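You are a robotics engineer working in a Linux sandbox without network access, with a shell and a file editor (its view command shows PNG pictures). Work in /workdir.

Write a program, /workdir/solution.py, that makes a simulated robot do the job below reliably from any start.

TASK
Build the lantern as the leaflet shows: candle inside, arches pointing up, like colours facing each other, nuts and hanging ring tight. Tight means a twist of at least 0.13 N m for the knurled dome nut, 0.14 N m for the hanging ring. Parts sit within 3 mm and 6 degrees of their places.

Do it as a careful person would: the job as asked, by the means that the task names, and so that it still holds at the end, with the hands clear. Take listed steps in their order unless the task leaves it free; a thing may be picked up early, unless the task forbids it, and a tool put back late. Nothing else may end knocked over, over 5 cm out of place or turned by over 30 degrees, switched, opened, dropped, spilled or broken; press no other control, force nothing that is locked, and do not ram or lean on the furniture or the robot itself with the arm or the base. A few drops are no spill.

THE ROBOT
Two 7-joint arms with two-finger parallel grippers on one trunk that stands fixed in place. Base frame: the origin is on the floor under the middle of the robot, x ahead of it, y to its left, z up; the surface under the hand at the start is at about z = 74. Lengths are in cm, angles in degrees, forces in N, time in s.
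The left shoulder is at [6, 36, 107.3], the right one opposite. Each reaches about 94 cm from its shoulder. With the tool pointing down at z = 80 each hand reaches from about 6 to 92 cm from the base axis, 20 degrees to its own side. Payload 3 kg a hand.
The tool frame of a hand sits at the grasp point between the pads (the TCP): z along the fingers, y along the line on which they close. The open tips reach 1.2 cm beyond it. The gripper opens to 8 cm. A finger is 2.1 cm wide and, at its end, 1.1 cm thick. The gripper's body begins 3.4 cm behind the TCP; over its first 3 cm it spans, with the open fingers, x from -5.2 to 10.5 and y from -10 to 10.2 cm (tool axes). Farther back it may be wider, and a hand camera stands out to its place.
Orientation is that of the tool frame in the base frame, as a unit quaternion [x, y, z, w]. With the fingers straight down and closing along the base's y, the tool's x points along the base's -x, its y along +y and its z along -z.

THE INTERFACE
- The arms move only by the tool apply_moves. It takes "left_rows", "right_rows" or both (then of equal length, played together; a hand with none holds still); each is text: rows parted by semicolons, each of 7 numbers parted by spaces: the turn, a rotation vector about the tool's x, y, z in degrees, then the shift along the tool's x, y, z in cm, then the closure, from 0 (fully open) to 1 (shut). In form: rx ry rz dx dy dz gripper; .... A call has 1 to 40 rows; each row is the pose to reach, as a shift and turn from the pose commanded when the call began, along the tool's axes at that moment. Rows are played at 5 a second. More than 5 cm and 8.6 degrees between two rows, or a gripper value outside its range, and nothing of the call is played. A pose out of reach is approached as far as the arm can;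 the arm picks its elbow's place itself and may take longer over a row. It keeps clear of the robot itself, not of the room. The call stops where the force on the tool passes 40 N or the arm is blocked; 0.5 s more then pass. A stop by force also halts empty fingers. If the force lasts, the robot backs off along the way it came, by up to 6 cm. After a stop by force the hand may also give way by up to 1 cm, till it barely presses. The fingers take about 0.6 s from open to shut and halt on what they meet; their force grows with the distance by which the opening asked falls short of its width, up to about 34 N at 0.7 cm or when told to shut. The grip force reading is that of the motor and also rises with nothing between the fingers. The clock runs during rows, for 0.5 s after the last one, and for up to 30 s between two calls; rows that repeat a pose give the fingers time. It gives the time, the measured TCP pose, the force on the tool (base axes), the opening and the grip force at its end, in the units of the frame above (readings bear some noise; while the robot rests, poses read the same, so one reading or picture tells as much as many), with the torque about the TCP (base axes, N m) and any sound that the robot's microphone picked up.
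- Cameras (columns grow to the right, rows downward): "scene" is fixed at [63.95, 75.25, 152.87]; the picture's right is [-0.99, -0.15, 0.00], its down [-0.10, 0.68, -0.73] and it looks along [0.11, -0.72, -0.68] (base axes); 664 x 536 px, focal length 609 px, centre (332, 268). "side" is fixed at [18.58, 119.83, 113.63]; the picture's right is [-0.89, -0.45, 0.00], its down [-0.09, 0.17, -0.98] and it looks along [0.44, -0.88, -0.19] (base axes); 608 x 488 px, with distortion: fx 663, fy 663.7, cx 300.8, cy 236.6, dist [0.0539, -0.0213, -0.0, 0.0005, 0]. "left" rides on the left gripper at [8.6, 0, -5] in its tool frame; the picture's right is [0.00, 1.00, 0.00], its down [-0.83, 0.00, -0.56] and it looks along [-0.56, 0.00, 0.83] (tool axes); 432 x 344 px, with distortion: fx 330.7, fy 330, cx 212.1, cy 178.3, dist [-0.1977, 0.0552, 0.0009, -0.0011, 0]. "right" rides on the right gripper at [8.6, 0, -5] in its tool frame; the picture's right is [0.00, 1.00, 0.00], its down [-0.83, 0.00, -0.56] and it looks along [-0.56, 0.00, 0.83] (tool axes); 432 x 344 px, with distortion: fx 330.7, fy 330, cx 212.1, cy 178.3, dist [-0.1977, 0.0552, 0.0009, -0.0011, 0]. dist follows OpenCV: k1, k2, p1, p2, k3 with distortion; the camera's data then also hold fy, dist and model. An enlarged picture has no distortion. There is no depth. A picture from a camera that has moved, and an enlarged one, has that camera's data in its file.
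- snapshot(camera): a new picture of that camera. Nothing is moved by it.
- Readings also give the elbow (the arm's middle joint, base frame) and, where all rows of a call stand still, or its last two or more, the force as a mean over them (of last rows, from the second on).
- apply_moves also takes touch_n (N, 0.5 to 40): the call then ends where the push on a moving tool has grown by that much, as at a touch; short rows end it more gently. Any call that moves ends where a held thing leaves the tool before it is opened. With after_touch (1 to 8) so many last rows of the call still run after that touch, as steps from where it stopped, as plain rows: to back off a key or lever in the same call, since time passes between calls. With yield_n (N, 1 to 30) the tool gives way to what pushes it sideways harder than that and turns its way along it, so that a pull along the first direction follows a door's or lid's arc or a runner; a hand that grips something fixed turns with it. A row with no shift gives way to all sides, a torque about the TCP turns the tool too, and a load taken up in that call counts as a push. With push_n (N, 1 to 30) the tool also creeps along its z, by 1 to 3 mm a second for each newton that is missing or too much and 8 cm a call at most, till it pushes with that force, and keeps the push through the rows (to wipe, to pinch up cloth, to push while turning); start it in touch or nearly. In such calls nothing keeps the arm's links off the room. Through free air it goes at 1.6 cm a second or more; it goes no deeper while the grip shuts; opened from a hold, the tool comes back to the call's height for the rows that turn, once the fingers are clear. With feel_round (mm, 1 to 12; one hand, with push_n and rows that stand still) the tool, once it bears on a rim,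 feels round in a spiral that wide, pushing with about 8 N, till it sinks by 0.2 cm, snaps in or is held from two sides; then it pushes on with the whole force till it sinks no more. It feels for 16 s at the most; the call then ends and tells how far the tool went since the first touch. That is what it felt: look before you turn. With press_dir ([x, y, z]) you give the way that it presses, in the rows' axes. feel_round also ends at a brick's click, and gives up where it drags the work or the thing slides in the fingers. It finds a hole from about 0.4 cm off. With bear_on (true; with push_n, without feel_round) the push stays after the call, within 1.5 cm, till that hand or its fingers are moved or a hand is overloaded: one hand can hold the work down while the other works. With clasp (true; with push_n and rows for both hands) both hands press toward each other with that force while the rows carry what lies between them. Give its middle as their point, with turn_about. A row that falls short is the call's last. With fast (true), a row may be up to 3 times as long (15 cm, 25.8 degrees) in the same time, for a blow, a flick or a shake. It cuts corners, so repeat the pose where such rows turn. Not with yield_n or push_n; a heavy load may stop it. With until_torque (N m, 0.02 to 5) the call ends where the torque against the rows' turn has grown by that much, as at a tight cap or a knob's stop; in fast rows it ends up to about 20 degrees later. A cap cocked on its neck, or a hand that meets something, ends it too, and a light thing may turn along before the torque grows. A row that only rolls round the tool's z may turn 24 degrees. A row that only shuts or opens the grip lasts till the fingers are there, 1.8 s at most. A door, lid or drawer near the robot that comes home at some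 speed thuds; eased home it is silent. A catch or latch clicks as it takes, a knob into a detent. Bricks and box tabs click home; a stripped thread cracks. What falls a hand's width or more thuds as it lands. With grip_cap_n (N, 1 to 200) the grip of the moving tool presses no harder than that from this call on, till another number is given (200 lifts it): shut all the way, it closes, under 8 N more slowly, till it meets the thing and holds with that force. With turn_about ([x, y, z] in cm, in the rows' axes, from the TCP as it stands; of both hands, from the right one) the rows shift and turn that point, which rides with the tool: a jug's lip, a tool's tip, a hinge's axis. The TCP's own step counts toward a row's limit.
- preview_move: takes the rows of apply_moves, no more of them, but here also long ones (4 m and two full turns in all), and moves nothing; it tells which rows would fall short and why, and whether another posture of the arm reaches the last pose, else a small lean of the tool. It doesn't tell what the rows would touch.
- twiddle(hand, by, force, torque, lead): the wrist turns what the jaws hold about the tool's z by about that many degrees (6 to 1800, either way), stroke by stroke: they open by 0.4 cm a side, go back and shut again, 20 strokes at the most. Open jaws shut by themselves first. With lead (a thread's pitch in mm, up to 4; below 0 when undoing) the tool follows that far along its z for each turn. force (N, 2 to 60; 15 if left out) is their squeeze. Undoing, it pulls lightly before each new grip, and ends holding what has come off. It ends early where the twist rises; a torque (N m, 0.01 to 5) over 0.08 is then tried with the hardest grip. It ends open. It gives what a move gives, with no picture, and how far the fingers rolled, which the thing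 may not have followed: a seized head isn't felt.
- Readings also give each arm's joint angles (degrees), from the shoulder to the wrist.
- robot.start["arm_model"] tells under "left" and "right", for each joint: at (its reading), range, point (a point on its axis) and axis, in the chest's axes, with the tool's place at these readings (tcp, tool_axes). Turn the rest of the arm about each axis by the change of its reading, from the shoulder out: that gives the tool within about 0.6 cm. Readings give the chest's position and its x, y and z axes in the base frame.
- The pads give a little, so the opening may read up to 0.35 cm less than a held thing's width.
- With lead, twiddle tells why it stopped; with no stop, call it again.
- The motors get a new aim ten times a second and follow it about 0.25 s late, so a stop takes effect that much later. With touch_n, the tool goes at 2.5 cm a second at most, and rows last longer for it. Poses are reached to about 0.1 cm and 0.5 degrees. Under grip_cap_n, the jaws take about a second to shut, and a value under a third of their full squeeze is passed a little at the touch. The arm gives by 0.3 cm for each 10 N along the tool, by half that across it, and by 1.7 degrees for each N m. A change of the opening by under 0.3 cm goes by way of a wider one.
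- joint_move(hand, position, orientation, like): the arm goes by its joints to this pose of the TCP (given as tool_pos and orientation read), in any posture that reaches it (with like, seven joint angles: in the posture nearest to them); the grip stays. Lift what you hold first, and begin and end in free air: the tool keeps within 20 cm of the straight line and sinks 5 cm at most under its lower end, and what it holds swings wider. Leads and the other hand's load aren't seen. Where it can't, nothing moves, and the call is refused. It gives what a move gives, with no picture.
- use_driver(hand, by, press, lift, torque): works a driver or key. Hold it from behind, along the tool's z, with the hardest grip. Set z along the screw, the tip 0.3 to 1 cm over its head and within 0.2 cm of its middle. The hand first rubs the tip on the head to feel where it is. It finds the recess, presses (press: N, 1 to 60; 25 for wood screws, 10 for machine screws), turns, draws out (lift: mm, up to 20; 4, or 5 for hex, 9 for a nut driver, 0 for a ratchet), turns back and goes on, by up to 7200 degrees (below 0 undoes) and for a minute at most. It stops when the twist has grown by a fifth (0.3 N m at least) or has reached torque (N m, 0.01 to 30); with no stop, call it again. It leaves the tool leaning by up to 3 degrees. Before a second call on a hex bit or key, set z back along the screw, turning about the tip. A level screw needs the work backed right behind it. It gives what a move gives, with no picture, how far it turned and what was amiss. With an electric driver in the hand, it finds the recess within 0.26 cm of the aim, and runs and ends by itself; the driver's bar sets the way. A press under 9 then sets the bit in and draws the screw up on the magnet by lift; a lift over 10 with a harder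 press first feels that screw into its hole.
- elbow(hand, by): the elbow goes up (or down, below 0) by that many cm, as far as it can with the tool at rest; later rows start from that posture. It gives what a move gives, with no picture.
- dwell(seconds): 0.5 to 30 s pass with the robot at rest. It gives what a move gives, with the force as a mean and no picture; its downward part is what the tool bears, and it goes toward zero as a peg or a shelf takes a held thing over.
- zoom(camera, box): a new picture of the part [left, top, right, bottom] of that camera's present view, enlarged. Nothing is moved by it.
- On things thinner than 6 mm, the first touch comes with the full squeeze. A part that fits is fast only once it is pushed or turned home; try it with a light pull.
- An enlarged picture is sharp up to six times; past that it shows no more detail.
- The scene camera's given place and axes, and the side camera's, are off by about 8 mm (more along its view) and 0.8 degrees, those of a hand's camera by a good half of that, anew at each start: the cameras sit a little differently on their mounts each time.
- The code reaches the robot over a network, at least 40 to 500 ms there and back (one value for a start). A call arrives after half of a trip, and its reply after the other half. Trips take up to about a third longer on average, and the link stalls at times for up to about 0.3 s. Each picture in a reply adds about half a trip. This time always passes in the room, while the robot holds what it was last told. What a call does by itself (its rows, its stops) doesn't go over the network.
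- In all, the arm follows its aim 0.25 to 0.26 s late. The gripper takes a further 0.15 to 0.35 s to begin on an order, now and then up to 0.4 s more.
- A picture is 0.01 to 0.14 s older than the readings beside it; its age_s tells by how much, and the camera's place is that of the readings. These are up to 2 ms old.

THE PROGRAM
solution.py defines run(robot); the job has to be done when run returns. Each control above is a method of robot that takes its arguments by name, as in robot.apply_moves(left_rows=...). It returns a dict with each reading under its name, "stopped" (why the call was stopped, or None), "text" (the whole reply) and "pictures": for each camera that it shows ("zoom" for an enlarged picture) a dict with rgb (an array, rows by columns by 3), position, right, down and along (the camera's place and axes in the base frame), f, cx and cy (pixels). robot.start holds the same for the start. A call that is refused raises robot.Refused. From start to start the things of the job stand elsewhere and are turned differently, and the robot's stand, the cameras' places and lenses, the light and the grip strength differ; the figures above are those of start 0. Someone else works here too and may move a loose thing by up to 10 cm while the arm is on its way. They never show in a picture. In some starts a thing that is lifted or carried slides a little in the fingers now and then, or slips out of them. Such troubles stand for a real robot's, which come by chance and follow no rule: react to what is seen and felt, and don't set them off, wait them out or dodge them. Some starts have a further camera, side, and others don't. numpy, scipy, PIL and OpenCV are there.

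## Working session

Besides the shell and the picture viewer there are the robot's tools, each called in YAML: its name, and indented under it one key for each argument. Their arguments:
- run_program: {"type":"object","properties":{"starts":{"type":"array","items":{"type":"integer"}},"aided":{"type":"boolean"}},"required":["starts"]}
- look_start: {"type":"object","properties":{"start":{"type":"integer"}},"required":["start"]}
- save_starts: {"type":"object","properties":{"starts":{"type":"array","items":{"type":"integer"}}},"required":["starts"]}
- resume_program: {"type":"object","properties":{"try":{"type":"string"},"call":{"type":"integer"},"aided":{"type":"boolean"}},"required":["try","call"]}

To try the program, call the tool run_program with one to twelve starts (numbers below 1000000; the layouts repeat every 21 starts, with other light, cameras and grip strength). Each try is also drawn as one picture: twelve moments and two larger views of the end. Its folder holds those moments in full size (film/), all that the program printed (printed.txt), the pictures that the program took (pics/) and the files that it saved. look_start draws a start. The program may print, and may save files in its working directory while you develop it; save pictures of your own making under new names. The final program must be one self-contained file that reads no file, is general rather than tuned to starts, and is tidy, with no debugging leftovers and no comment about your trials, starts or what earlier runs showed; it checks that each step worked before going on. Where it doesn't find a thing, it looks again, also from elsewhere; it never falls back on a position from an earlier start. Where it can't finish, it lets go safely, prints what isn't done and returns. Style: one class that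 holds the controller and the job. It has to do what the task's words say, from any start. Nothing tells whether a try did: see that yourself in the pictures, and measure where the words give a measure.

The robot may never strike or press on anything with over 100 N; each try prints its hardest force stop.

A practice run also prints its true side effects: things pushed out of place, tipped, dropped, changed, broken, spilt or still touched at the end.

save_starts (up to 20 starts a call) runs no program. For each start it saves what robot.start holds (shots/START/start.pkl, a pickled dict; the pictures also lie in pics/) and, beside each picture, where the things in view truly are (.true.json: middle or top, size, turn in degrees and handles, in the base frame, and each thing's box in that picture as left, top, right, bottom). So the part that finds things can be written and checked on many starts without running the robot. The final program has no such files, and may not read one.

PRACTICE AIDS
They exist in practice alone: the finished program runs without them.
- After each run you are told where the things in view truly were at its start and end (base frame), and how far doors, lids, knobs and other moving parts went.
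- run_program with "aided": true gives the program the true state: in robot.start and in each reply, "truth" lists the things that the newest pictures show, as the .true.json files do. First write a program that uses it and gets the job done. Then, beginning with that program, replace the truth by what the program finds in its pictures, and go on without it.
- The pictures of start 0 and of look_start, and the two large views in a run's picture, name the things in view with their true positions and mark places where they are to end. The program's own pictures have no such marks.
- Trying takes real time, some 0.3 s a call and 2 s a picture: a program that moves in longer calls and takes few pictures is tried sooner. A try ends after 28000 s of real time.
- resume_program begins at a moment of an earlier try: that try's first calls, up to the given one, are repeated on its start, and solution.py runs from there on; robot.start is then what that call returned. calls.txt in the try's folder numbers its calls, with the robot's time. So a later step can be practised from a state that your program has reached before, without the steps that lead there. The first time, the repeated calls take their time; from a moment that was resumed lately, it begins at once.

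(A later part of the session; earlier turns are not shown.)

```bash
cd /workdir && wc -l src/*.py && cat src/h_handle.py
```

```text
    98 src/a_space.py
   227 src/b_shapes.py
   186 src/c_sight.py
    91 src/d_find.py
   263 src/e_room.py
   165 src/f_motion.py
   271 src/g_look.py
   382 src/h_handle.py
   335 src/i_job.py
  2018 total
    # ------------------------------------------------------------ picking up and putting down

    def placing(self, hand, thing, offset, jaw, target, blocks=None):
        """The best of the like-looking poses of a target for a thing held at `offset`, or None.
        Less room is asked once it is held, since a grip is never quite as planned."""
        kind, blocks = thing.kind, self.blocks() if blocks is None else blocks
        slack = 0.3 * bool(self.held)
        in_lantern = norm(target[:2] - self.base.pose[:2]) < 7
        turns = np.arange(0, 360, KINDS[kind].period or 15)
        if lying(target):
            turns = [0]
        elif fallen(target):  # both fingers at the same height
            turns = heading(target[4:]) - heading(attitude(offset)[1]) - target[3] + np.array([90, 270])
        elif in_lantern and not KINDS[kind].period:
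            turns = offset[3] + np.arange(0, 360, 180 if kind == "nut" else 90)
        options = []
        for turn in turns if abs(norm(offset[4:]) - norm(target[4:])) < 54 else []:
            pose = target + [0, 0, 0, turn, 0, 0]
            tool = tool_for(hand, pose, offset)
            if norm(tool[4:]) < 54 and lowest_tip(tool, 0) > TABLE - 0.1 - slack and usable(hand, tool):
                room = 2 if in_lantern and kind not in FLAT else clearance(hand, tool, jaw, blocks)
                if room > (0.4 if fallen(target) else 0.7) - slack:
                    options.append((grasp_of(hand, tool, pose, jaw, room, 0).cost, pose))
        return min(options, key=lambda option: option[0])[1] if options else None

    def plan(self, thing, targets, hands, leans):
        """A grasp with which a thing gets to one of the targets, and that target; or None.
        A fallen thing other than a nut is set upright by way of the other hand."""
        blocks, kind, righting = self.blocks(thing), thing.kind, fallen(thing.pose) and not lying(targets[0])
        if not fallen(thing.pose):
            options = grasps(kind, thing.pose, hands, blocks, leans)[:12]
        else:
            options = fallen_grasps(thing, hands, blocks)
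            options += [] if righting or kind in FLAT else rough_holds(thing, hands, blocks)
        for grasp in options:
            grasp.passed = righting and kind != "nut" and rights(kind, grasp)
            for target in targets:
                if grasp.passed or self.placing(grasp.hand, thing, grasp.offset, grasp.jaw, target, blocks) is not None:
                    return grasp, target
        return None

    def pick(self, thing, targets, hands, leans):
        """Looks at a thing from close by, grips it, and lifts it clear of all others. Gives the
        target that it can be brought to, or None if it is better left for now."""
        plan = self.plan(thing, targets, hands, leans)
        if plan and thing in self.loose:
            self.use(plan[0].hand)
            self.locate(thing, plan[0].tool[3])
            plan = self.plan(thing, targets, [self.hand], leans)
        if not plan:
            return None
        grasp, target = plan
        if not self.grip(thing, grasp):
            self.rise()
            if thing in self.loose:
                self.lose(thing, "was not gripped")
            raise RuntimeError("the %s was not gripped" % thing.kind)
        offset = grasp.offset.copy()
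        if not fallen(thing.pose):
            offset = relative(self.measured(), thing.pose)
            offset[[1, 5]] = 0  # the fingers centre it and set it square
            if thing.kind in ("pillar", "panel", "ring"):
                offset[3] -= wrap(offset[3], 90)
        for holder in self.holder.values():
            holder.parts = [part for part in holder.parts
                            if norm(compose(holder.pose, part.pose)[:3] - thing.pose[:3]) > 1.5]
        if thing in self.loose:
            self.loose.remove(thing)
        self.held, thing.home, thing.pose, thing.jaw = thing, thing.pose, offset, grasp.jaw
        self.rise()
        if grasp.passed:
            self.hand_over()
        return target

    def grip(self, thing, grasp):
        """Comes down on a thing and shuts the fingers. Tells whether they hold it."""
        tool = grasp.tool
        near = backed(tool, APPROACH) if fallen(thing.pose) else at_height(tool, tool[2] + 3)
        self.travel(at_height(near, max(near[2], self.safe_height(near))), jaw=grasp.jaw)
        if self.aim[self.hand][2] > near[2] + 0.5 and not self.lower(near[2], step=2):
            return False
        self.settle(at_height(near, self.aim[self.hand][2]))
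        low = lowest_tip(tool, grasp.jaw) < TABLE + 0.15
        end = at_height(tool, tool[2] + 0.5 * low)
        if not self.move(end, step=0.5, touch_n=4):
            return False
        self.settle(end)
        if low:
            self.lower(tool[2] - 0.4, 0.05, 2)
            self.move(at_height(tool, self.measured()[2] + 0.05))
            grasp.offset = relative(self.measured(), compose(tool, grasp.offset))
        self.set_jaw(0, KINDS[thing.kind].squeeze)
        width = self.now[self.hand + "_width"]
        least = 0.1 if thing.kind == "ring" or fallen(thing.pose) else max(0.1, grasp.jaw - 2.7)
        if least < width < grasp.jaw - 0.4:
            return True
        self.set_jaw(grasp.jaw)
        return False

    def hand_over(self):
        """Passes the held thing to the other hand, which takes it by its top."""
        giver, taker, thing = self.hand, OTHER[self.hand], self.held
        poses = meeting(giver, thing.kind, thing.pose, thing.jaw)
        if not poses:
            raise RuntimeError("the %s cannot be passed on" % thing.kind)
        self.travel(poses[0])
        self.inspect_held(4)
        taken = tool_for(taker, self.foot(), poses[1])
        self.hand, self.held = taker, None
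        try:
            self.travel(backed(taken, 6), jaw=opening(thing.kind) + 1)
            if self.move(taken, step=0.5, touch_n=4):
                self.set_jaw(0, KINDS[thing.kind].squeeze)
            if not (self.jaw[taker] == 0 and self.gripping()):
                self.set_jaw(opening(thing.kind) + 1)
                self.move(backed(taken, 12))
                self.park()
                raise RuntimeError("the other hand missed the %s" % thing.kind)
        except RuntimeError:
            self.hand, self.held = giver, thing
            raise
        self.hand = giver
        self.set_jaw(thing.jaw)
        self.move(backed(self.aim[giver], 12), step=2)
        self.park()
        self.hand, self.held, thing.pose, thing.jaw = taker, thing, poses[1], opening(thing.kind)
        self.inspect_held(4)

    def hover(self, target, above, exact=True):
        """Brings the held thing over a target. Gives the tool's pose for it to be at the target."""
        thing = self.held
        pose = self.placing(self.hand, thing, thing.pose, thing.jaw, target)
        if pose is None:
            raise RuntimeError("the %s cannot be brought to its place" % thing.kind)
        tool = tool_for(self.hand, pose, thing.pose)
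        self.travel(at_height(tool, max(self.safe_height(tool), tool[2] + above)))
        if exact:
            self.inspect_held()
            tool = tool_for(self.hand, pose, thing.pose)
            self.move(at_height(tool, self.aim[self.hand][2]))
        if self.aim[self.hand][2] > tool[2] + above + 0.1 and not self.lower(tool[2] + above, 1.5):
            raise RuntimeError("the %s met something on its way down" % thing.kind)
        if exact:
            self.settle(at_height(tool, tool[2] + above))
        return tool

    def let_go(self):
        """Opens and leaves upwards. Gives the thing, with its pose in the room."""
        thing, pose, self.held = self.held, self.foot(), None
        thing.pose = pose
        self.set_jaw(thing.jaw)
        self.rise()
        return thing

    def set_aside(self, spots=()):
        """Puts the held thing down at the first of the spots that it gets to, else where it can."""
        thing = self.held
        pose = thing.home if lying(thing.pose) and lying(thing.home) else make_pose(self.foot(), TABLE)
        others = self.resting_places(thing_of(thing.kind, pose), self.base.pose)
        for spot in chain(spots, chain.from_iterable(others)):
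            if self.placing(self.hand, thing, thing.pose, thing.jaw, spot) is not None:
                self.lower(self.hover(spot, 1.2, False)[2] - 0.8, 0.1, 2.5)
                self.loose.append(thing)
                self.let_go()
                if not lying(spot):
                    thing.pose = make_pose(thing.pose, TABLE, thing.pose[3])
                return
        raise RuntimeError("there is no room to put the %s down" % thing.kind)

    # ------------------------------------------------------------ making room

    def blocks_later(self, thing, base, built):
        """What will stand round a thing once the base is at a pose, bare or built upon."""
        first = [kind for kind in ("cup", "candle") if kind != thing.kind and thing.kind != "cup"]
        others = [other for other in self.loose if other is not thing and other.kind not in first]
        lantern = [post(base, 8.2, 14.5), post(base, 1.5, STUD_TIP)] if built else [
            blocks_of(thing_of("base"), base) + [0, 0, 0, 0, 0, 0.6, 0]]
        return np.vstack([self.leaflet] + lantern
                         + [blocks_of(other) for other in [*self.holder.values(), *others]])

    def handy(self, thing, pose, base, spare):
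        """Whether a thing at a pose can be gripped from straight above when it is needed."""
        blocks = self.blocks_later(thing, base, thing.kind not in ("cup", "candle"))
        blocks[:, 5] += spare / 8
        return not fallen(pose) and any(
            all(grasps(thing.kind, pose + np.r_[out * along(azimuth(hand, pose)), 0, 0, 0, 0],
                       [hand], blocks, [0]) for out in (spare, 0))
            for hand in FITTER.get(thing.kind, SIDE))

    def spots(self, thing, base, keep_free):
        """Free places on the table, the nearest first; for a held thing those in its hand's reach."""
        places = grid(np.arange(61, 80, 2.0), np.arange(-44, 45, 2.0), TABLE)
        blocks = np.vstack([self.blocks(thing), keep_free, post(base, 11, 0)])
        places = places[gaps(places, blocks).min(1) > extent(thing) + 3]
        if self.held:
            places = places[norm(places - shoulder(self.hand), axis=1) < 88 + norm(self.held.pose[4:]) / 3]
        return [make_pose(place, TABLE, heading(place[:2] - base[:2]) + turn)
                for place in sorted(places, key=lambda place: norm(place[:2] - thing.pose[:2]))
                for turn in ((0, 30, -30, 60, -60, 90) if thing.kind == "ring" else (0,))]

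    def open_ground(self, thing, turns):
        """Poses like that of a fallen thing, but turned and in the open; the best first."""
        middle, blocks = middle_of(thing, thing.pose), self.blocks(thing)
        own = relative(make_pose(middle, to_room(hull(thing.kind), thing.pose)[:, 2].min()), thing.pose)
        places = grid(np.arange(60, 81, 2.0), np.arange(-50, 51, 2.0), TABLE)
        room = gaps(places, blocks).min(1)
        cost = norm(places - middle, axis=1) / 3 - np.minimum(room, 12) + np.maximum(places[:, 0] - 68, 0) / 2
        for place, turn in product(places[cost.argsort()][room[cost.argsort()] > 4], turns):
            yield compose(make_pose(place, TABLE, turn), own)

    def grips_at(self, thing, pose):
        """The ways to grip a fallen thing once it lies at about that pose."""
        return fallen_grasps(thing_of(thing.kind, pose), SIDE, self.blocks(thing) + [0, 0, 0, 0, 0, 0.7, 0])

    def resting_places(self, thing, base, keep_free=np.zeros((0, 7))):
        """Lists of poses in which to put a thing down, the best list first: upright; for a nut
        on its rim, from where it rights itself; for a fallen thing lying so that it can be righted."""
        free, errors = self.spots(thing, base, keep_free), (8, -8) if thing.kind == "ring" else (0,)
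        spots = list(islice((spot for spot in free if all(
            self.handy(thing, spot + [0, 0, 0, error, 0, 0], base, 3) for error in errors)), 60))
        yield spots
        if thing.kind == "nut":
            yield [np.r_[spot[:3], 0, 0, 0] + resting(thing, 20, turn)
                   for spot in spots[::3] for turn in range(0, 360, 30)]
        if lying(thing.pose):
            poses = self.open_ground(thing, np.array([0, 50, -50, 120, -120]) - heading(thing.pose[4:]))
            poses = (pose for pose in islice(poses, 0, 240, 3)
                     if any(rights(thing.kind, grasp) for grasp in self.grips_at(thing, pose)))
            for _ in range(4):
                yield list(islice(poses, 4))
        elif self.held:
            yield sorted(free, key=lambda spot: max(norm(spot[:3] - shoulder(hand)) for hand in FITTER.get(thing.kind, SIDE)))

    def relocate(self, thing, base, keep_free=np.zeros((0, 7))):
        """Moves a loose thing to where it is handy, or else a step towards that."""
        grippable = thing.kind not in FLAT or not fallen(thing.pose) or self.movable(thing)
        for targets in self.resting_places(thing, base, keep_free) if grippable else []:
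            if targets and self.plan(thing, targets, SIDE, LEANS):
                spot = self.pick(thing, targets, SIDE, LEANS)
                if spot is not None:
                    self.set_aside([spot] + targets)
                return
        if not (thing.kind in FLAT and fallen(thing.pose) and self.slide(thing)):
            raise RuntimeError("the %s cannot be brought within easy reach" % thing.kind)

    def slides(self, thing):
        """Free ways to slide a flat thing into the open: the hold on it, and where it gets to."""
        blocks, holds = self.blocks(thing), rough_holds(thing, SIDE, self.blocks(thing))
        body = to_room(hull(thing.kind), thing.pose)[::5]
        least = min(0.4, gaps(body, blocks).min() - 0.1)
        for goal in self.open_ground(thing, [0]) if holds else []:
            way = (goal - thing.pose) * [1, 1, 0, 0, 0, 0]
            shifts = np.linspace(0, way, int(norm(way) / 1.5) + 2)[1:]
            if norm(way) > 1.5 and all(gaps(body + shift[:3], blocks).min() > least for shift in shifts):
                for hold in holds[::max(1, len(holds) // 60)]:
                    if usable(hold.hand, hold.tool + way) and all(
                            clearance(hold.hand, hold.tool + shift, 0, blocks) > 0.4 for shift in shifts):
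                        yield hold, way, goal
                        break

    def slide(self, thing):
        """Presses on a flat thing that cannot be gripped, and slides it to where it can."""
        best = None
        for hold, way, goal in islice(self.slides(thing), 40):
            options = self.grips_at(thing, goal)
            worth = bool(options) + any(rights(thing.kind, grasp) for grasp in options)
            if best is None or worth > best[0]:
                best = worth, hold, way, goal
            if worth == 2:
                break
        if best is None:
            return False
        _, hold, way, goal = best
        self.use(hold.hand)
        self.travel(at_height(hold.tool, self.safe_height(hold.tool)), jaw=0)
        if self.lower(hold.tool[2] + 1.2, 2) and not self.lower(hold.tool[2] - 0.8, 0.1, 2):
            self.move(self.aim[self.hand] + way, step=0.6, push_n=4, press_dir=self.downward())
            thing.pose = goal
        self.rise()
        self.locate(thing, hold.tool[3])
        return True

    def movable(self, thing, base=None):
        """Whether there is any grip on a thing, now or with the bare base at a pose."""
        blocks = self.blocks(thing) if base is None else self.blocks_later(thing, base, False)
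        if fallen(thing.pose):
            return bool(fallen_grasps(thing, SIDE, blocks)
                        or thing.kind not in FLAT and rough_holds(thing, SIDE, blocks))
        return any(grasps(thing.kind, thing.pose, SIDE, blocks, [lean]) for lean in LEANS)

    @staticmethod
    def within_reach(base, spare=1.0):
        rods = [compose(base, make_pose(rod, 0))[:2] for rod in RODS]
        return (max(norm(rod - shoulder("right")[:2]) for rod in rods) < 78.4 - spare
                and norm(base[:2] - shoulder("left")[:2]) < 74.4 - spare and base[0] > 61 + spare)

    def drags(self):
        """Ways to pull the base by one rod: the rod, where it ends, the base's poses on the way.
        The base swings in behind the rod like a trailer."""
        for rod, slant in product(RODS, range(-45, 46, 15)):
            start = compose(self.base.pose, make_pose(rod, 0))
            way = along(self.base.pose[3] + heading(rod) + slant)
            poses, behind = [self.base.pose], slant
            for length in range(1, 22):
                behind -= 0.4 * np.degrees(np.sin(np.radians(behind)) / norm(rod))
                yaw = self.base.pose[3] + slant - behind
                end = start[:2] + length * way
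                poses = poses + [make_pose(end - norm(rod) * along(yaw + heading(rod)), TABLE, yaw)]
                if length % 2 and poses[-1][0] > 62 and norm(end - shoulder("right")[:2]) < 78:
                    yield start, end, poses

    def choose_drag(self, suits):
        """The drag to a pose that suits for which the least has to be moved, and what that is."""
        fixed = np.vstack([self.leaflet] + [blocks_of(holder) for holder in self.holder.values()])
        free = np.array([self.movable(thing) for thing in self.loose], bool)
        options = []
        for rod, end, poses in self.drags():
            swept = np.vstack([blocks_of(thing_of("base"), pose)[:1] for pose in poses[2:] or poses])
            first = np.array([gaps(thing.pose[None], swept).min() < extent(thing) + 1.3
                              for thing in self.loose], bool)
            near = sum(norm(thing.pose[:2] - poses[-1][:2]) < 14 for thing in self.loose)
            if gaps(poses[-1][None], fixed).min() > 10.5 and all(free | ~first):
                options.append((len(poses) + 8 * sum(first) + 4 * near, rod, end, poses[-1], swept, first))
        best = None
        suiting = (option for option in sorted(options, key=lambda option: option[0]) if suits(option[3]))
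        for _, (cost, rod, end, final, swept, first) in zip(range(25), suiting):
            first = first | [not self.movable(thing, final) for thing in self.loose]
            stuck = sum(first & ~free)
            if best is None or stuck < best[0]:
                best = stuck, rod, end, final, swept, [
                    thing for thing, early in zip(self.loose, first & free) if early]
            if not stuck:
                break
        if best is None:
            raise RuntimeError("there is no room to move the base")
        return best[1:]

    def haul(self, handle, hands, way, lift):
        """Moves the lantern a way across the table by a rod or its roof, barely lifted."""
        self.use(hands[0])
        before = self.base.pose
        self.measure_lantern()
        if norm(self.base.pose[:2] - before[:2]) > 1:
            raise RuntimeError("the base has been moved")
        handle = thing_of(handle.kind, compose(self.base.pose, handle.pose))
        options = grasps(handle.kind, handle.pose, hands, self.blocks(handle), LEANS[:4])
        if not (options and self.grip(handle, options[0])):
            raise RuntimeError("the base was not gripped")
        lifted = options[0].tool + [0, 0, lift, 0, 0, 0]
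        self.move(lifted, step=0.2)
        self.move(lifted + np.r_[way, 0, 0, 0, 0], step=0.4, touch_n=15)
        self.move(at_height(self.aim[self.hand], lifted[2] - lift), step=0.2)
        self.set_jaw(opening(handle.kind))
        self.rise()

    def place_base(self):
        """Pulls the base to where both hands reach it from straight above."""
        for _ in range(3):
            if not self.within_reach(self.base.pose, 0):
                self.pull_base(self.within_reach)
        if not self.within_reach(self.base.pose, 0):
            raise RuntimeError("the base stays out of reach")

    def make_handy(self):
        """Moves nuts and ring that would be hard to get at once the lantern stands."""
        moved = []
        while True:
            if self.held:
                self.set_aside()
            self.place_base()
            home = self.base.pose
            awkward = [thing for thing in self.loose if thing.kind in ("nut", "ring")
                       and moved.count(thing) < 3 and not self.handy(thing, thing.pose, home, 0.8)]
            if not awkward:
                return
            thing = max(awkward, key=lambda thing: (self.movable(thing), thing.kind == "ring"))
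            if not self.movable(thing):
                self.pull_base(lambda pose: self.movable(thing, pose + [0.5, 0.8, 0, 0, 0, 0])
                               and self.movable(thing, pose + [0.5, -0.8, 0, 0, 0, 0]))
            self.relocate(thing, home)
            moved.append(thing)
```

```bash
cd /workdir && diff src_v4/h_handle.py src/h_handle.py; cat src/i_*.py
```

```text
4c4,5
<         """The best of the like-looking poses of a target for a thing held at `offset`, or None."""
---
>         """The best of the like-looking poses of a target for a thing held at `offset`, or None.
>         Less room is asked once it is held, since a grip is never quite as planned."""
5a7
>         slack = 0.3 * bool(self.held)
18c20
<             if norm(tool[4:]) < 54 and lowest_tip(tool, 0) > TABLE - 0.1 and usable(hand, tool):
---
>             if norm(tool[4:]) < 54 and lowest_tip(tool, 0) > TABLE - 0.1 - slack and usable(hand, tool):
20c22
<                 if room > (0.4 if fallen(target) else 0.7):
---
>                 if room > (0.4 if fallen(target) else 0.7) - slack:
336,343c338,340
<     def pull_base(self, suits):
<         rod, end, final, swept, early = self.choose_drag(suits)
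<         for thing in early:
<             before = thing.pose
<             self.relocate(thing, final, swept)
<             if norm(thing.pose[:2] - before[:2]) < 1:
<                 raise RuntimeError("the %s is still in the way" % thing.kind)
<         self.use("right")
---
>     def haul(self, handle, hands, way, lift):
>         """Moves the lantern a way across the table by a rod or its roof, barely lifted."""
>         self.use(hands[0])
348,350c345,347
<         rod = thing_of("rod", compose(self.base.pose, relative(before, rod)))
<         options = grasps("rod", rod.pose, ["right"], self.blocks(rod), LEANS[:4])
<         if not (options and self.grip(rod, options[0])):
---
>         handle = thing_of(handle.kind, compose(self.base.pose, handle.pose))
>         options = grasps(handle.kind, handle.pose, hands, self.blocks(handle), LEANS[:4])
>         if not (options and self.grip(handle, options[0])):
352,357c349,353
<         tool = options[0].tool
<         lifted = at_height(tool, tool[2] + 0.2)
<         self.move(lifted, make_pose(end, lifted[2], tool[3], tool[4:]), step=0.4, touch_n=15)
<         self.move(at_height(self.aim[self.hand], tool[2]))
<         self.set_jaw(opening("rod"))
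<         self.base.pose = final
---
>         lifted = options[0].tool + [0, 0, lift, 0, 0, 0]
>         self.move(lifted, step=0.2)
>         self.move(lifted + np.r_[way, 0, 0, 0, 0], step=0.4, touch_n=15)
>         self.move(at_height(self.aim[self.hand], lifted[2] - lift), step=0.2)
>         self.set_jaw(opening(handle.kind))
359d354
<         self.measure_lantern()

    # ------------------------------------------------------------ fitting the parts

    def fitted(self, kind):
        return [part for part in self.base.parts if part.kind == kind]

    def free_seats(self, kind, seats):
        """Those of the seats that are still empty, the nearest to the robot first."""
        free = [seat for seat in seats
                if all(norm(part.pose[:2] - seat[:2]) > 2 for part in self.fitted(kind))]
        return sorted(free, key=lambda seat: compose(self.base.pose, seat)[0])

    def know_lantern(self):
        if self.surveyor != self.hand:
            self.measure_lantern()

    def take(self, kind, red, targets):
        """Picks up the most awkward thing of a kind, or first moves it to a better place."""
        hands, leans = FITTER.get(kind, SIDE), LEANS if kind in self.holder else [0]
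        things = [thing for thing in self.loose if (thing.kind, thing.red) == (kind, red)]
        if not things and kind in self.holder:
            self.use(hands[0])
            self.know_lantern()
            things = [part for part in self.check_holder(kind) if part.red == red]
        if not things:
            raise RuntimeError("there is no %s to be had" % kind)
        options = []
        for thing in things:
            down = fallen(thing.pose)
            plan = not (down and kind == "nut") and self.plan(thing, targets, SIDE if down else hands, leans)
            options += [(round(norm(plan[0].tool[4:])), plan[0].hand, thing)] if plan else []
        if options:
            _, hand, thing = max(options, key=lambda option: option[0])
            self.use(hand)
            if not fallen(thing.pose):
                self.know_lantern()
            self.pick(thing, targets, [hand], leans)
        else:
            self.relocate(max(things, key=self.movable), self.base.pose)

    def fetch(self, kind, seats, red=None):
        """Gets a thing into a hand that can bring it to one of the seats. Gives that seat."""
        for _ in range(8):
            thing, targets = self.held, [compose(self.base.pose, seat) for seat in seats]
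            if not thing:
                self.take(kind, red, targets)
                continue
            ready = thing.kind == kind and (kind in self.holder or norm(thing.pose[4:]) < 8)
            if ready and (kind != "roof" or self.surveyor == self.hand):  # it hides the lantern
                for seat, target in zip(seats, targets):
                    if self.placing(self.hand, thing, thing.pose, thing.jaw, target) is not None:
                        thing.seat = seat
                        self.know_lantern()
                        return seat
            if thing.kind not in ("nut", "roof") and meeting(self.hand, thing.kind, thing.pose, thing.jaw):
                self.hand_over()
            else:
                self.set_aside()
        raise RuntimeError("the %s cannot be brought to its place" % kind)

    def feel_way_in(self):
        self.play([(self.aim[self.hand], 0)] * 3, push_n=5, feel_round=3, press_dir=self.downward())

    def slide_in(self, seat, depth):
        """Lowers the held thing the last `depth` cm onto its seat, and leaves it there."""
        end = self.hover(compose(self.base.pose, seat), depth + 0.5)[2]
        if not self.lower(end + depth - 0.8, 0.1, 2.5):
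            self.feel_way_in()
        if end + 1 < self.measured()[2] < end + depth - 0.5:
            self.lower(end + 0.5, 0.4, 7)
        for force in (3.5, 8):
            if self.measured()[2] > end + min(depth - 0.5, 1.2):
                raise RuntimeError("the %s does not go in" % self.held.kind)
            if self.lower(end - 0.6, 0.1, force):
                raise RuntimeError("the %s does not meet its seat" % self.held.kind)
            if self.measured()[2] < end + 0.3:
                break
        self.confirm(self.let_go())

    def confirm(self, thing):
        """Counts a thing in once it is seen to sit on its seat."""
        thing.pose = thing.seat
        if thing not in self.base.parts:
            self.base.parts.append(thing)
        if not any(self.shows(self.measure_lantern(), thing) for _ in range(2)):
            self.base.parts.remove(thing)
            thing.pose = compose(self.base.pose, thing.seat)
            self.lose(thing, "is not in its place")

    def fit_inside(self, kind):
        """Cup and candle are let go as deep as the hand gets between the rods."""
        if self.held and not (self.held.kind == kind and self.within_reach(self.base.pose, 0)):
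            self.set_aside()
        self.place_base()
        self.fetch(kind, [make_pose((0, 0), SEAT[kind])])
        tool = self.hover(at_height(self.base.pose, TABLE + DEEPEST + self.held.pose[2]), 8)
        pose, seen = search([self.picture(self.base.pose, 26)], self.base, self.base.pose, 0.3, 2)
        if seen < 0.35:
            raise RuntimeError("the base has been moved")
        tool[2] = TABLE + DEEPEST
        if not self.lower(tool[2], 1.5):
            raise RuntimeError("the %s met something on its way down" % kind)
        self.settle(tool)
        self.confirm(self.let_go())

    def fit_pillar(self):
        seats = self.free_seats("pillar", [make_pose(rod, PLATE) for rod in RODS])
        self.slide_in(self.fetch("pillar", seats), ROD_TIP - PLATE)

    def fit_panel(self, red):
        """A panel goes midway between its two pillars, wherever their play has let them stand."""
        sides = [make_pose(4.2 * along(yaw), PLATE, yaw + 90) for yaw in ((0, 180) if red else (90, 270))]
        side = self.fetch("panel", self.free_seats("panel", sides), red)
        one, other = (part.pose[:2] for part in self.fitted("pillar") if norm(part.pose[:2] - side[:2]) < 5)
        yaw = side[3] + wrap(heading(other - one) - side[3], 180)
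        self.slide_in(make_pose((one + other) / 2, PLATE, yaw), PILLAR)

    def fit_roof(self):
        self.slide_in(self.fetch("roof", [make_pose((0, 0), SEAT["roof"])]), ROD_TIP - SEAT["roof"])

    # ------------------------------------------------------------ screwing

    def turn(self, axis, *legs, rate=22, **options):
        """Rolls the upright hand round an axis. A leg is an opening, then a yaw and a height."""
        steps, start = [], make_pose(axis, *self.aim[self.hand][2:4])
        for jaw, yaw, z in legs:
            end = make_pose(axis, z, yaw)
            count = max(1, int(np.ceil(abs(yaw - start[3]) / rate)))
            steps += [(pose, jaw) for pose in np.linspace(start, end, count + 1)]
            start = end
        return self.play(steps, **options)

    def start_thread(self, tip):
        """Sets the held nut or ring on the tip of its thread and gives it a first turn."""
        thing = self.held
        sinking, first_turn = (0.17, 40) if thing.kind == "nut" else (0.03, 140)
        if thing.kind == "ring":
            thing.seat[3] = easy_yaw(self.hand, self.base.pose) + 80 + thing.pose[3] - self.base.pose[3]
        top = self.hover(compose(self.base.pose, at_height(thing.seat, tip)), 0.5)[2]
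        if self.lower(top - 0.75, 0.05, 2.5):
            raise RuntimeError("the %s does not meet its thread" % thing.kind)
        if self.measured()[2] > top - sinking:
            self.feel_way_in()
        foot = compose(self.aim[self.hand], thing.pose) - [0, 0, 0, first_turn, 0, 0]
        self.move(tool_for(self.hand, foot, thing.pose), touch_n=8)
        if not self.withstands_pull():
            raise RuntimeError("the %s does not find its thread" % thing.kind)
        self.held, thing.pose, thing.fast = None, relative(self.base.pose, foot), False
        self.base.parts.append(thing)

    def withstands_pull(self):
        pose = self.aim[self.hand]
        free = self.move(at_height(pose, pose[2] + 0.5), step=0.05, touch_n=2.5)
        if not free:
            self.move(pose)
        return not free

    def on_thread(self, kind, seats, tip):
        """Gives a nut or ring that is started on its thread, and its axis, with the hand at it."""
        if all(part.fast for part in self.fitted(kind)):
            self.fetch(kind, seats)
            self.start_thread(tip)
            thing = self.base.parts[-1]
        else:
            thing = self.base.parts[-1]
            self.know_lantern()
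            thing.pose = thing.seat
            tool = backed(compose(self.base.pose, thing.seat), KINDS[kind].grip)
            tool[3] = easy_yaw(self.hand, tool) + wrap(tool[3] - easy_yaw(self.hand, tool), 180)
            self.travel(at_height(tool, self.safe_height(tool)), jaw=thing.jaw)
            if not self.lower(tool[2] + 0.4):
                raise RuntimeError("the hand does not get at the %s" % kind)
        return thing, compose(self.base.pose, thing.pose)

    def check_hold(self, thing, least):
        if self.now[self.hand + "_width"] < least:
            self.set_jaw(thing.jaw)
            self.base.parts.remove(thing)
            thing.pose, thing.fast = compose(self.base.pose, thing.seat), True
            self.lose(thing, "has come off its thread")

    def fit_nut(self):
        """Runs a nut down with a grip so light that it slips at the end, then tightens it.
        The strokes stay on the side away from the roof's dome."""
        seats = self.free_seats("nut", [make_pose(rod, SEAT["nut"], heading(rod)) for rod in RODS])
        nut, axis = self.on_thread("nut", seats, ROD_TIP)
        middle = self.base.pose[3] + nut.seat[3]
        middle += 180 * round((self.aim[self.hand][3] - middle) / 180)
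        low = TABLE + SEAT["nut"] + 1.35
        for z in np.linspace(low + 0.5, low + 0.1, 22):
            if not self.turn(axis, (2.6, middle + 50, z), (0, middle - 50, z - 0.02), grip_cap_n=12):
                raise RuntimeError("the hand was stopped at the nut")
            self.check_hold(nut, 1.2)
        nut.fast = self.tighten_nut(axis, middle, low)
        self.finish_screwing(nut)

    def twist(self, axis, yaw, z, torque, rate, **options):
        """Turns with shut fingers towards a yaw. Tells whether that torque came first."""
        if self.turn(axis, (0, yaw, z), rate=rate, until_torque=torque, **options):
            return False
        if "torque grew" not in self.now["text"]:
            raise RuntimeError("the hand was stopped while turning")
        return True

    def tighten_nut(self, axis, middle, low):
        """Strokes with the hardest grip until the nut is tight, and more for a margin."""
        def stroke(torque, rate):
            self.set_jaw(2.6)
            self.turn(axis, (2.6, middle + 35, low))
            self.set_jaw(0)
            return self.twist(axis, middle - 35, low, torque, rate)

        tight = any(stroke(TIGHT["nut"] + 0.01, 8) for _ in range(12))
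        for rate in (8, 8, 20, 20) * tight:
            stroke(TIGHT["nut"] + 0.09, rate)
        return tight

    def fit_ring(self):
        """Turns the ring by half turns with a light grip until it meets the roof, then tightens it."""
        ring, axis = self.on_thread("ring", [make_pose((0, 0), SEAT["ring"])], STUD_TIP)
        stop = easy_yaw(self.hand, axis) - 100
        for z in np.maximum(self.aim[self.hand][2] - 0.04 * np.arange(20), TABLE + SEAT["ring"] + 3.5):
            self.fresh_hold(ring, axis, stop, z)
            met = self.twist(axis, stop, z, 0.1, 12, grip_cap_n=12) or self.torque() > 0.12
            self.check_hold(ring, 0.2)
            if met:
                self.fresh_hold(ring, axis, stop, z)
                ring.fast = self.tighten_ring(axis, z)
            ring.seat[3] = self.measured()[3] - self.base.pose[3]
            if ring.fast:
                break
        self.finish_screwing(ring)

    def fresh_hold(self, ring, axis, stop, z):
        """Takes the open fingers half a turn back round the ring, if the wrist is near its stop."""
        yaw = self.aim[self.hand][3]
        if yaw < stop + 50:
            self.set_jaw(ring.jaw)
            self.turn(axis, (ring.jaw, yaw + 178, z))

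    def torque(self):
        return self.now[self.hand + "_wrist_torque"][2]

    def tighten_ring(self, axis, z):
        """Turns on in small steps, bearing down so that the lantern does not turn along."""
        self.set_jaw(0)
        for step in range(8):
            self.turn(axis, (0, self.aim[self.hand][3] - 6, z - 0.2 - 0.03 * step), rate=2)
            if self.torque() > TIGHT["ring"] + 0.11:
                return True
        return False

    def finish_screwing(self, thing):
        self.set_jaw(thing.jaw)
        self.rise()
        if not thing.fast:
            raise RuntimeError("the %s does not get tight" % thing.kind)
        self.confirm(thing)

    # ------------------------------------------------------------ the job

    def calibrated(self):
        return all(mount.any() for mount in self.mount.values())

    def begin(self):
        """Calibrates both hand cameras and surveys the table, from other places if need be."""
        for shift in (0, 3, -3):
            views = []
            for hand in SIDE:
                self.use(hand)
                views.append(self.overview(70 - shift, 18.5 + 1.5 * SIDE[hand] + 2 * shift))
                if not self.mount[hand].any():
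                    self.calibrate(views[-1])
            if self.calibrated():
                self.survey(views)
            if not self.lost:
                return
        raise RuntimeError("not all things are to be seen")

    def come_free(self):
        """Opens fingers that may be shut on something fixed, and takes the hand up."""
        if not self.held and self.jaw[self.hand] == 0:
            self.set_jaw(min(8, self.now[self.hand + "_width"] + 1.2))
        self.rise()

    def recover(self):
        self.come_free()
        if self.wound_up():
            self.park()
        self.surveyor = None
        while self.lost and self.calibrated():
            self.hunt(self.lost[0])

    def insist(self, step, *arguments):
        """Does a step, or else finds out how things are now and tries again. Tells if it is done."""
        before = sum(part.fast for part in self.base.parts)
        for attempt in range(10):
            try:
                if attempt:
                    self.recover()
                if sum(part.fast for part in self.base.parts) == before:
                    step(*arguments)
                return True
            except (RuntimeError, self.robot.Refused) as trouble:
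                print("Trouble: %s." % trouble)
        return False

    def steps(self):
        return ([("find the parts", self.begin), ("seat the cup", self.fit_inside, "cup"),
                 ("put the candle in", self.fit_inside, "candle"),
                 ("lay out the small parts", self.make_handy)]
                + [("fit a pillar", self.fit_pillar)] * 4
                + [("fit a red panel", self.fit_panel, True)] * 2
                + [("fit a green panel", self.fit_panel, False)] * 2
                + [("put the roof on", self.fit_roof)] + [("tighten a nut", self.fit_nut)] * 4
                + [("tighten the ring", self.fit_ring)])

    def withdraw(self):
        """Puts down what the hand may still hold, and takes the hand away."""
        for action in (self.come_free, lambda: self.held and self.set_aside(), self.park):
            try:
                action()
            except (RuntimeError, self.robot.Refused) as trouble:
                print("Trouble: %s." % trouble)

    def build(self):
        steps = self.steps()
        while steps and self.insist(*steps[0][1:]):
            steps.pop(0)
        self.withdraw()
        print("Not done: %s." % ", ".join(step[0] for step in steps) if steps else "The lantern is built.")


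def run(robot):
    LanternBuilder(robot).build()
```

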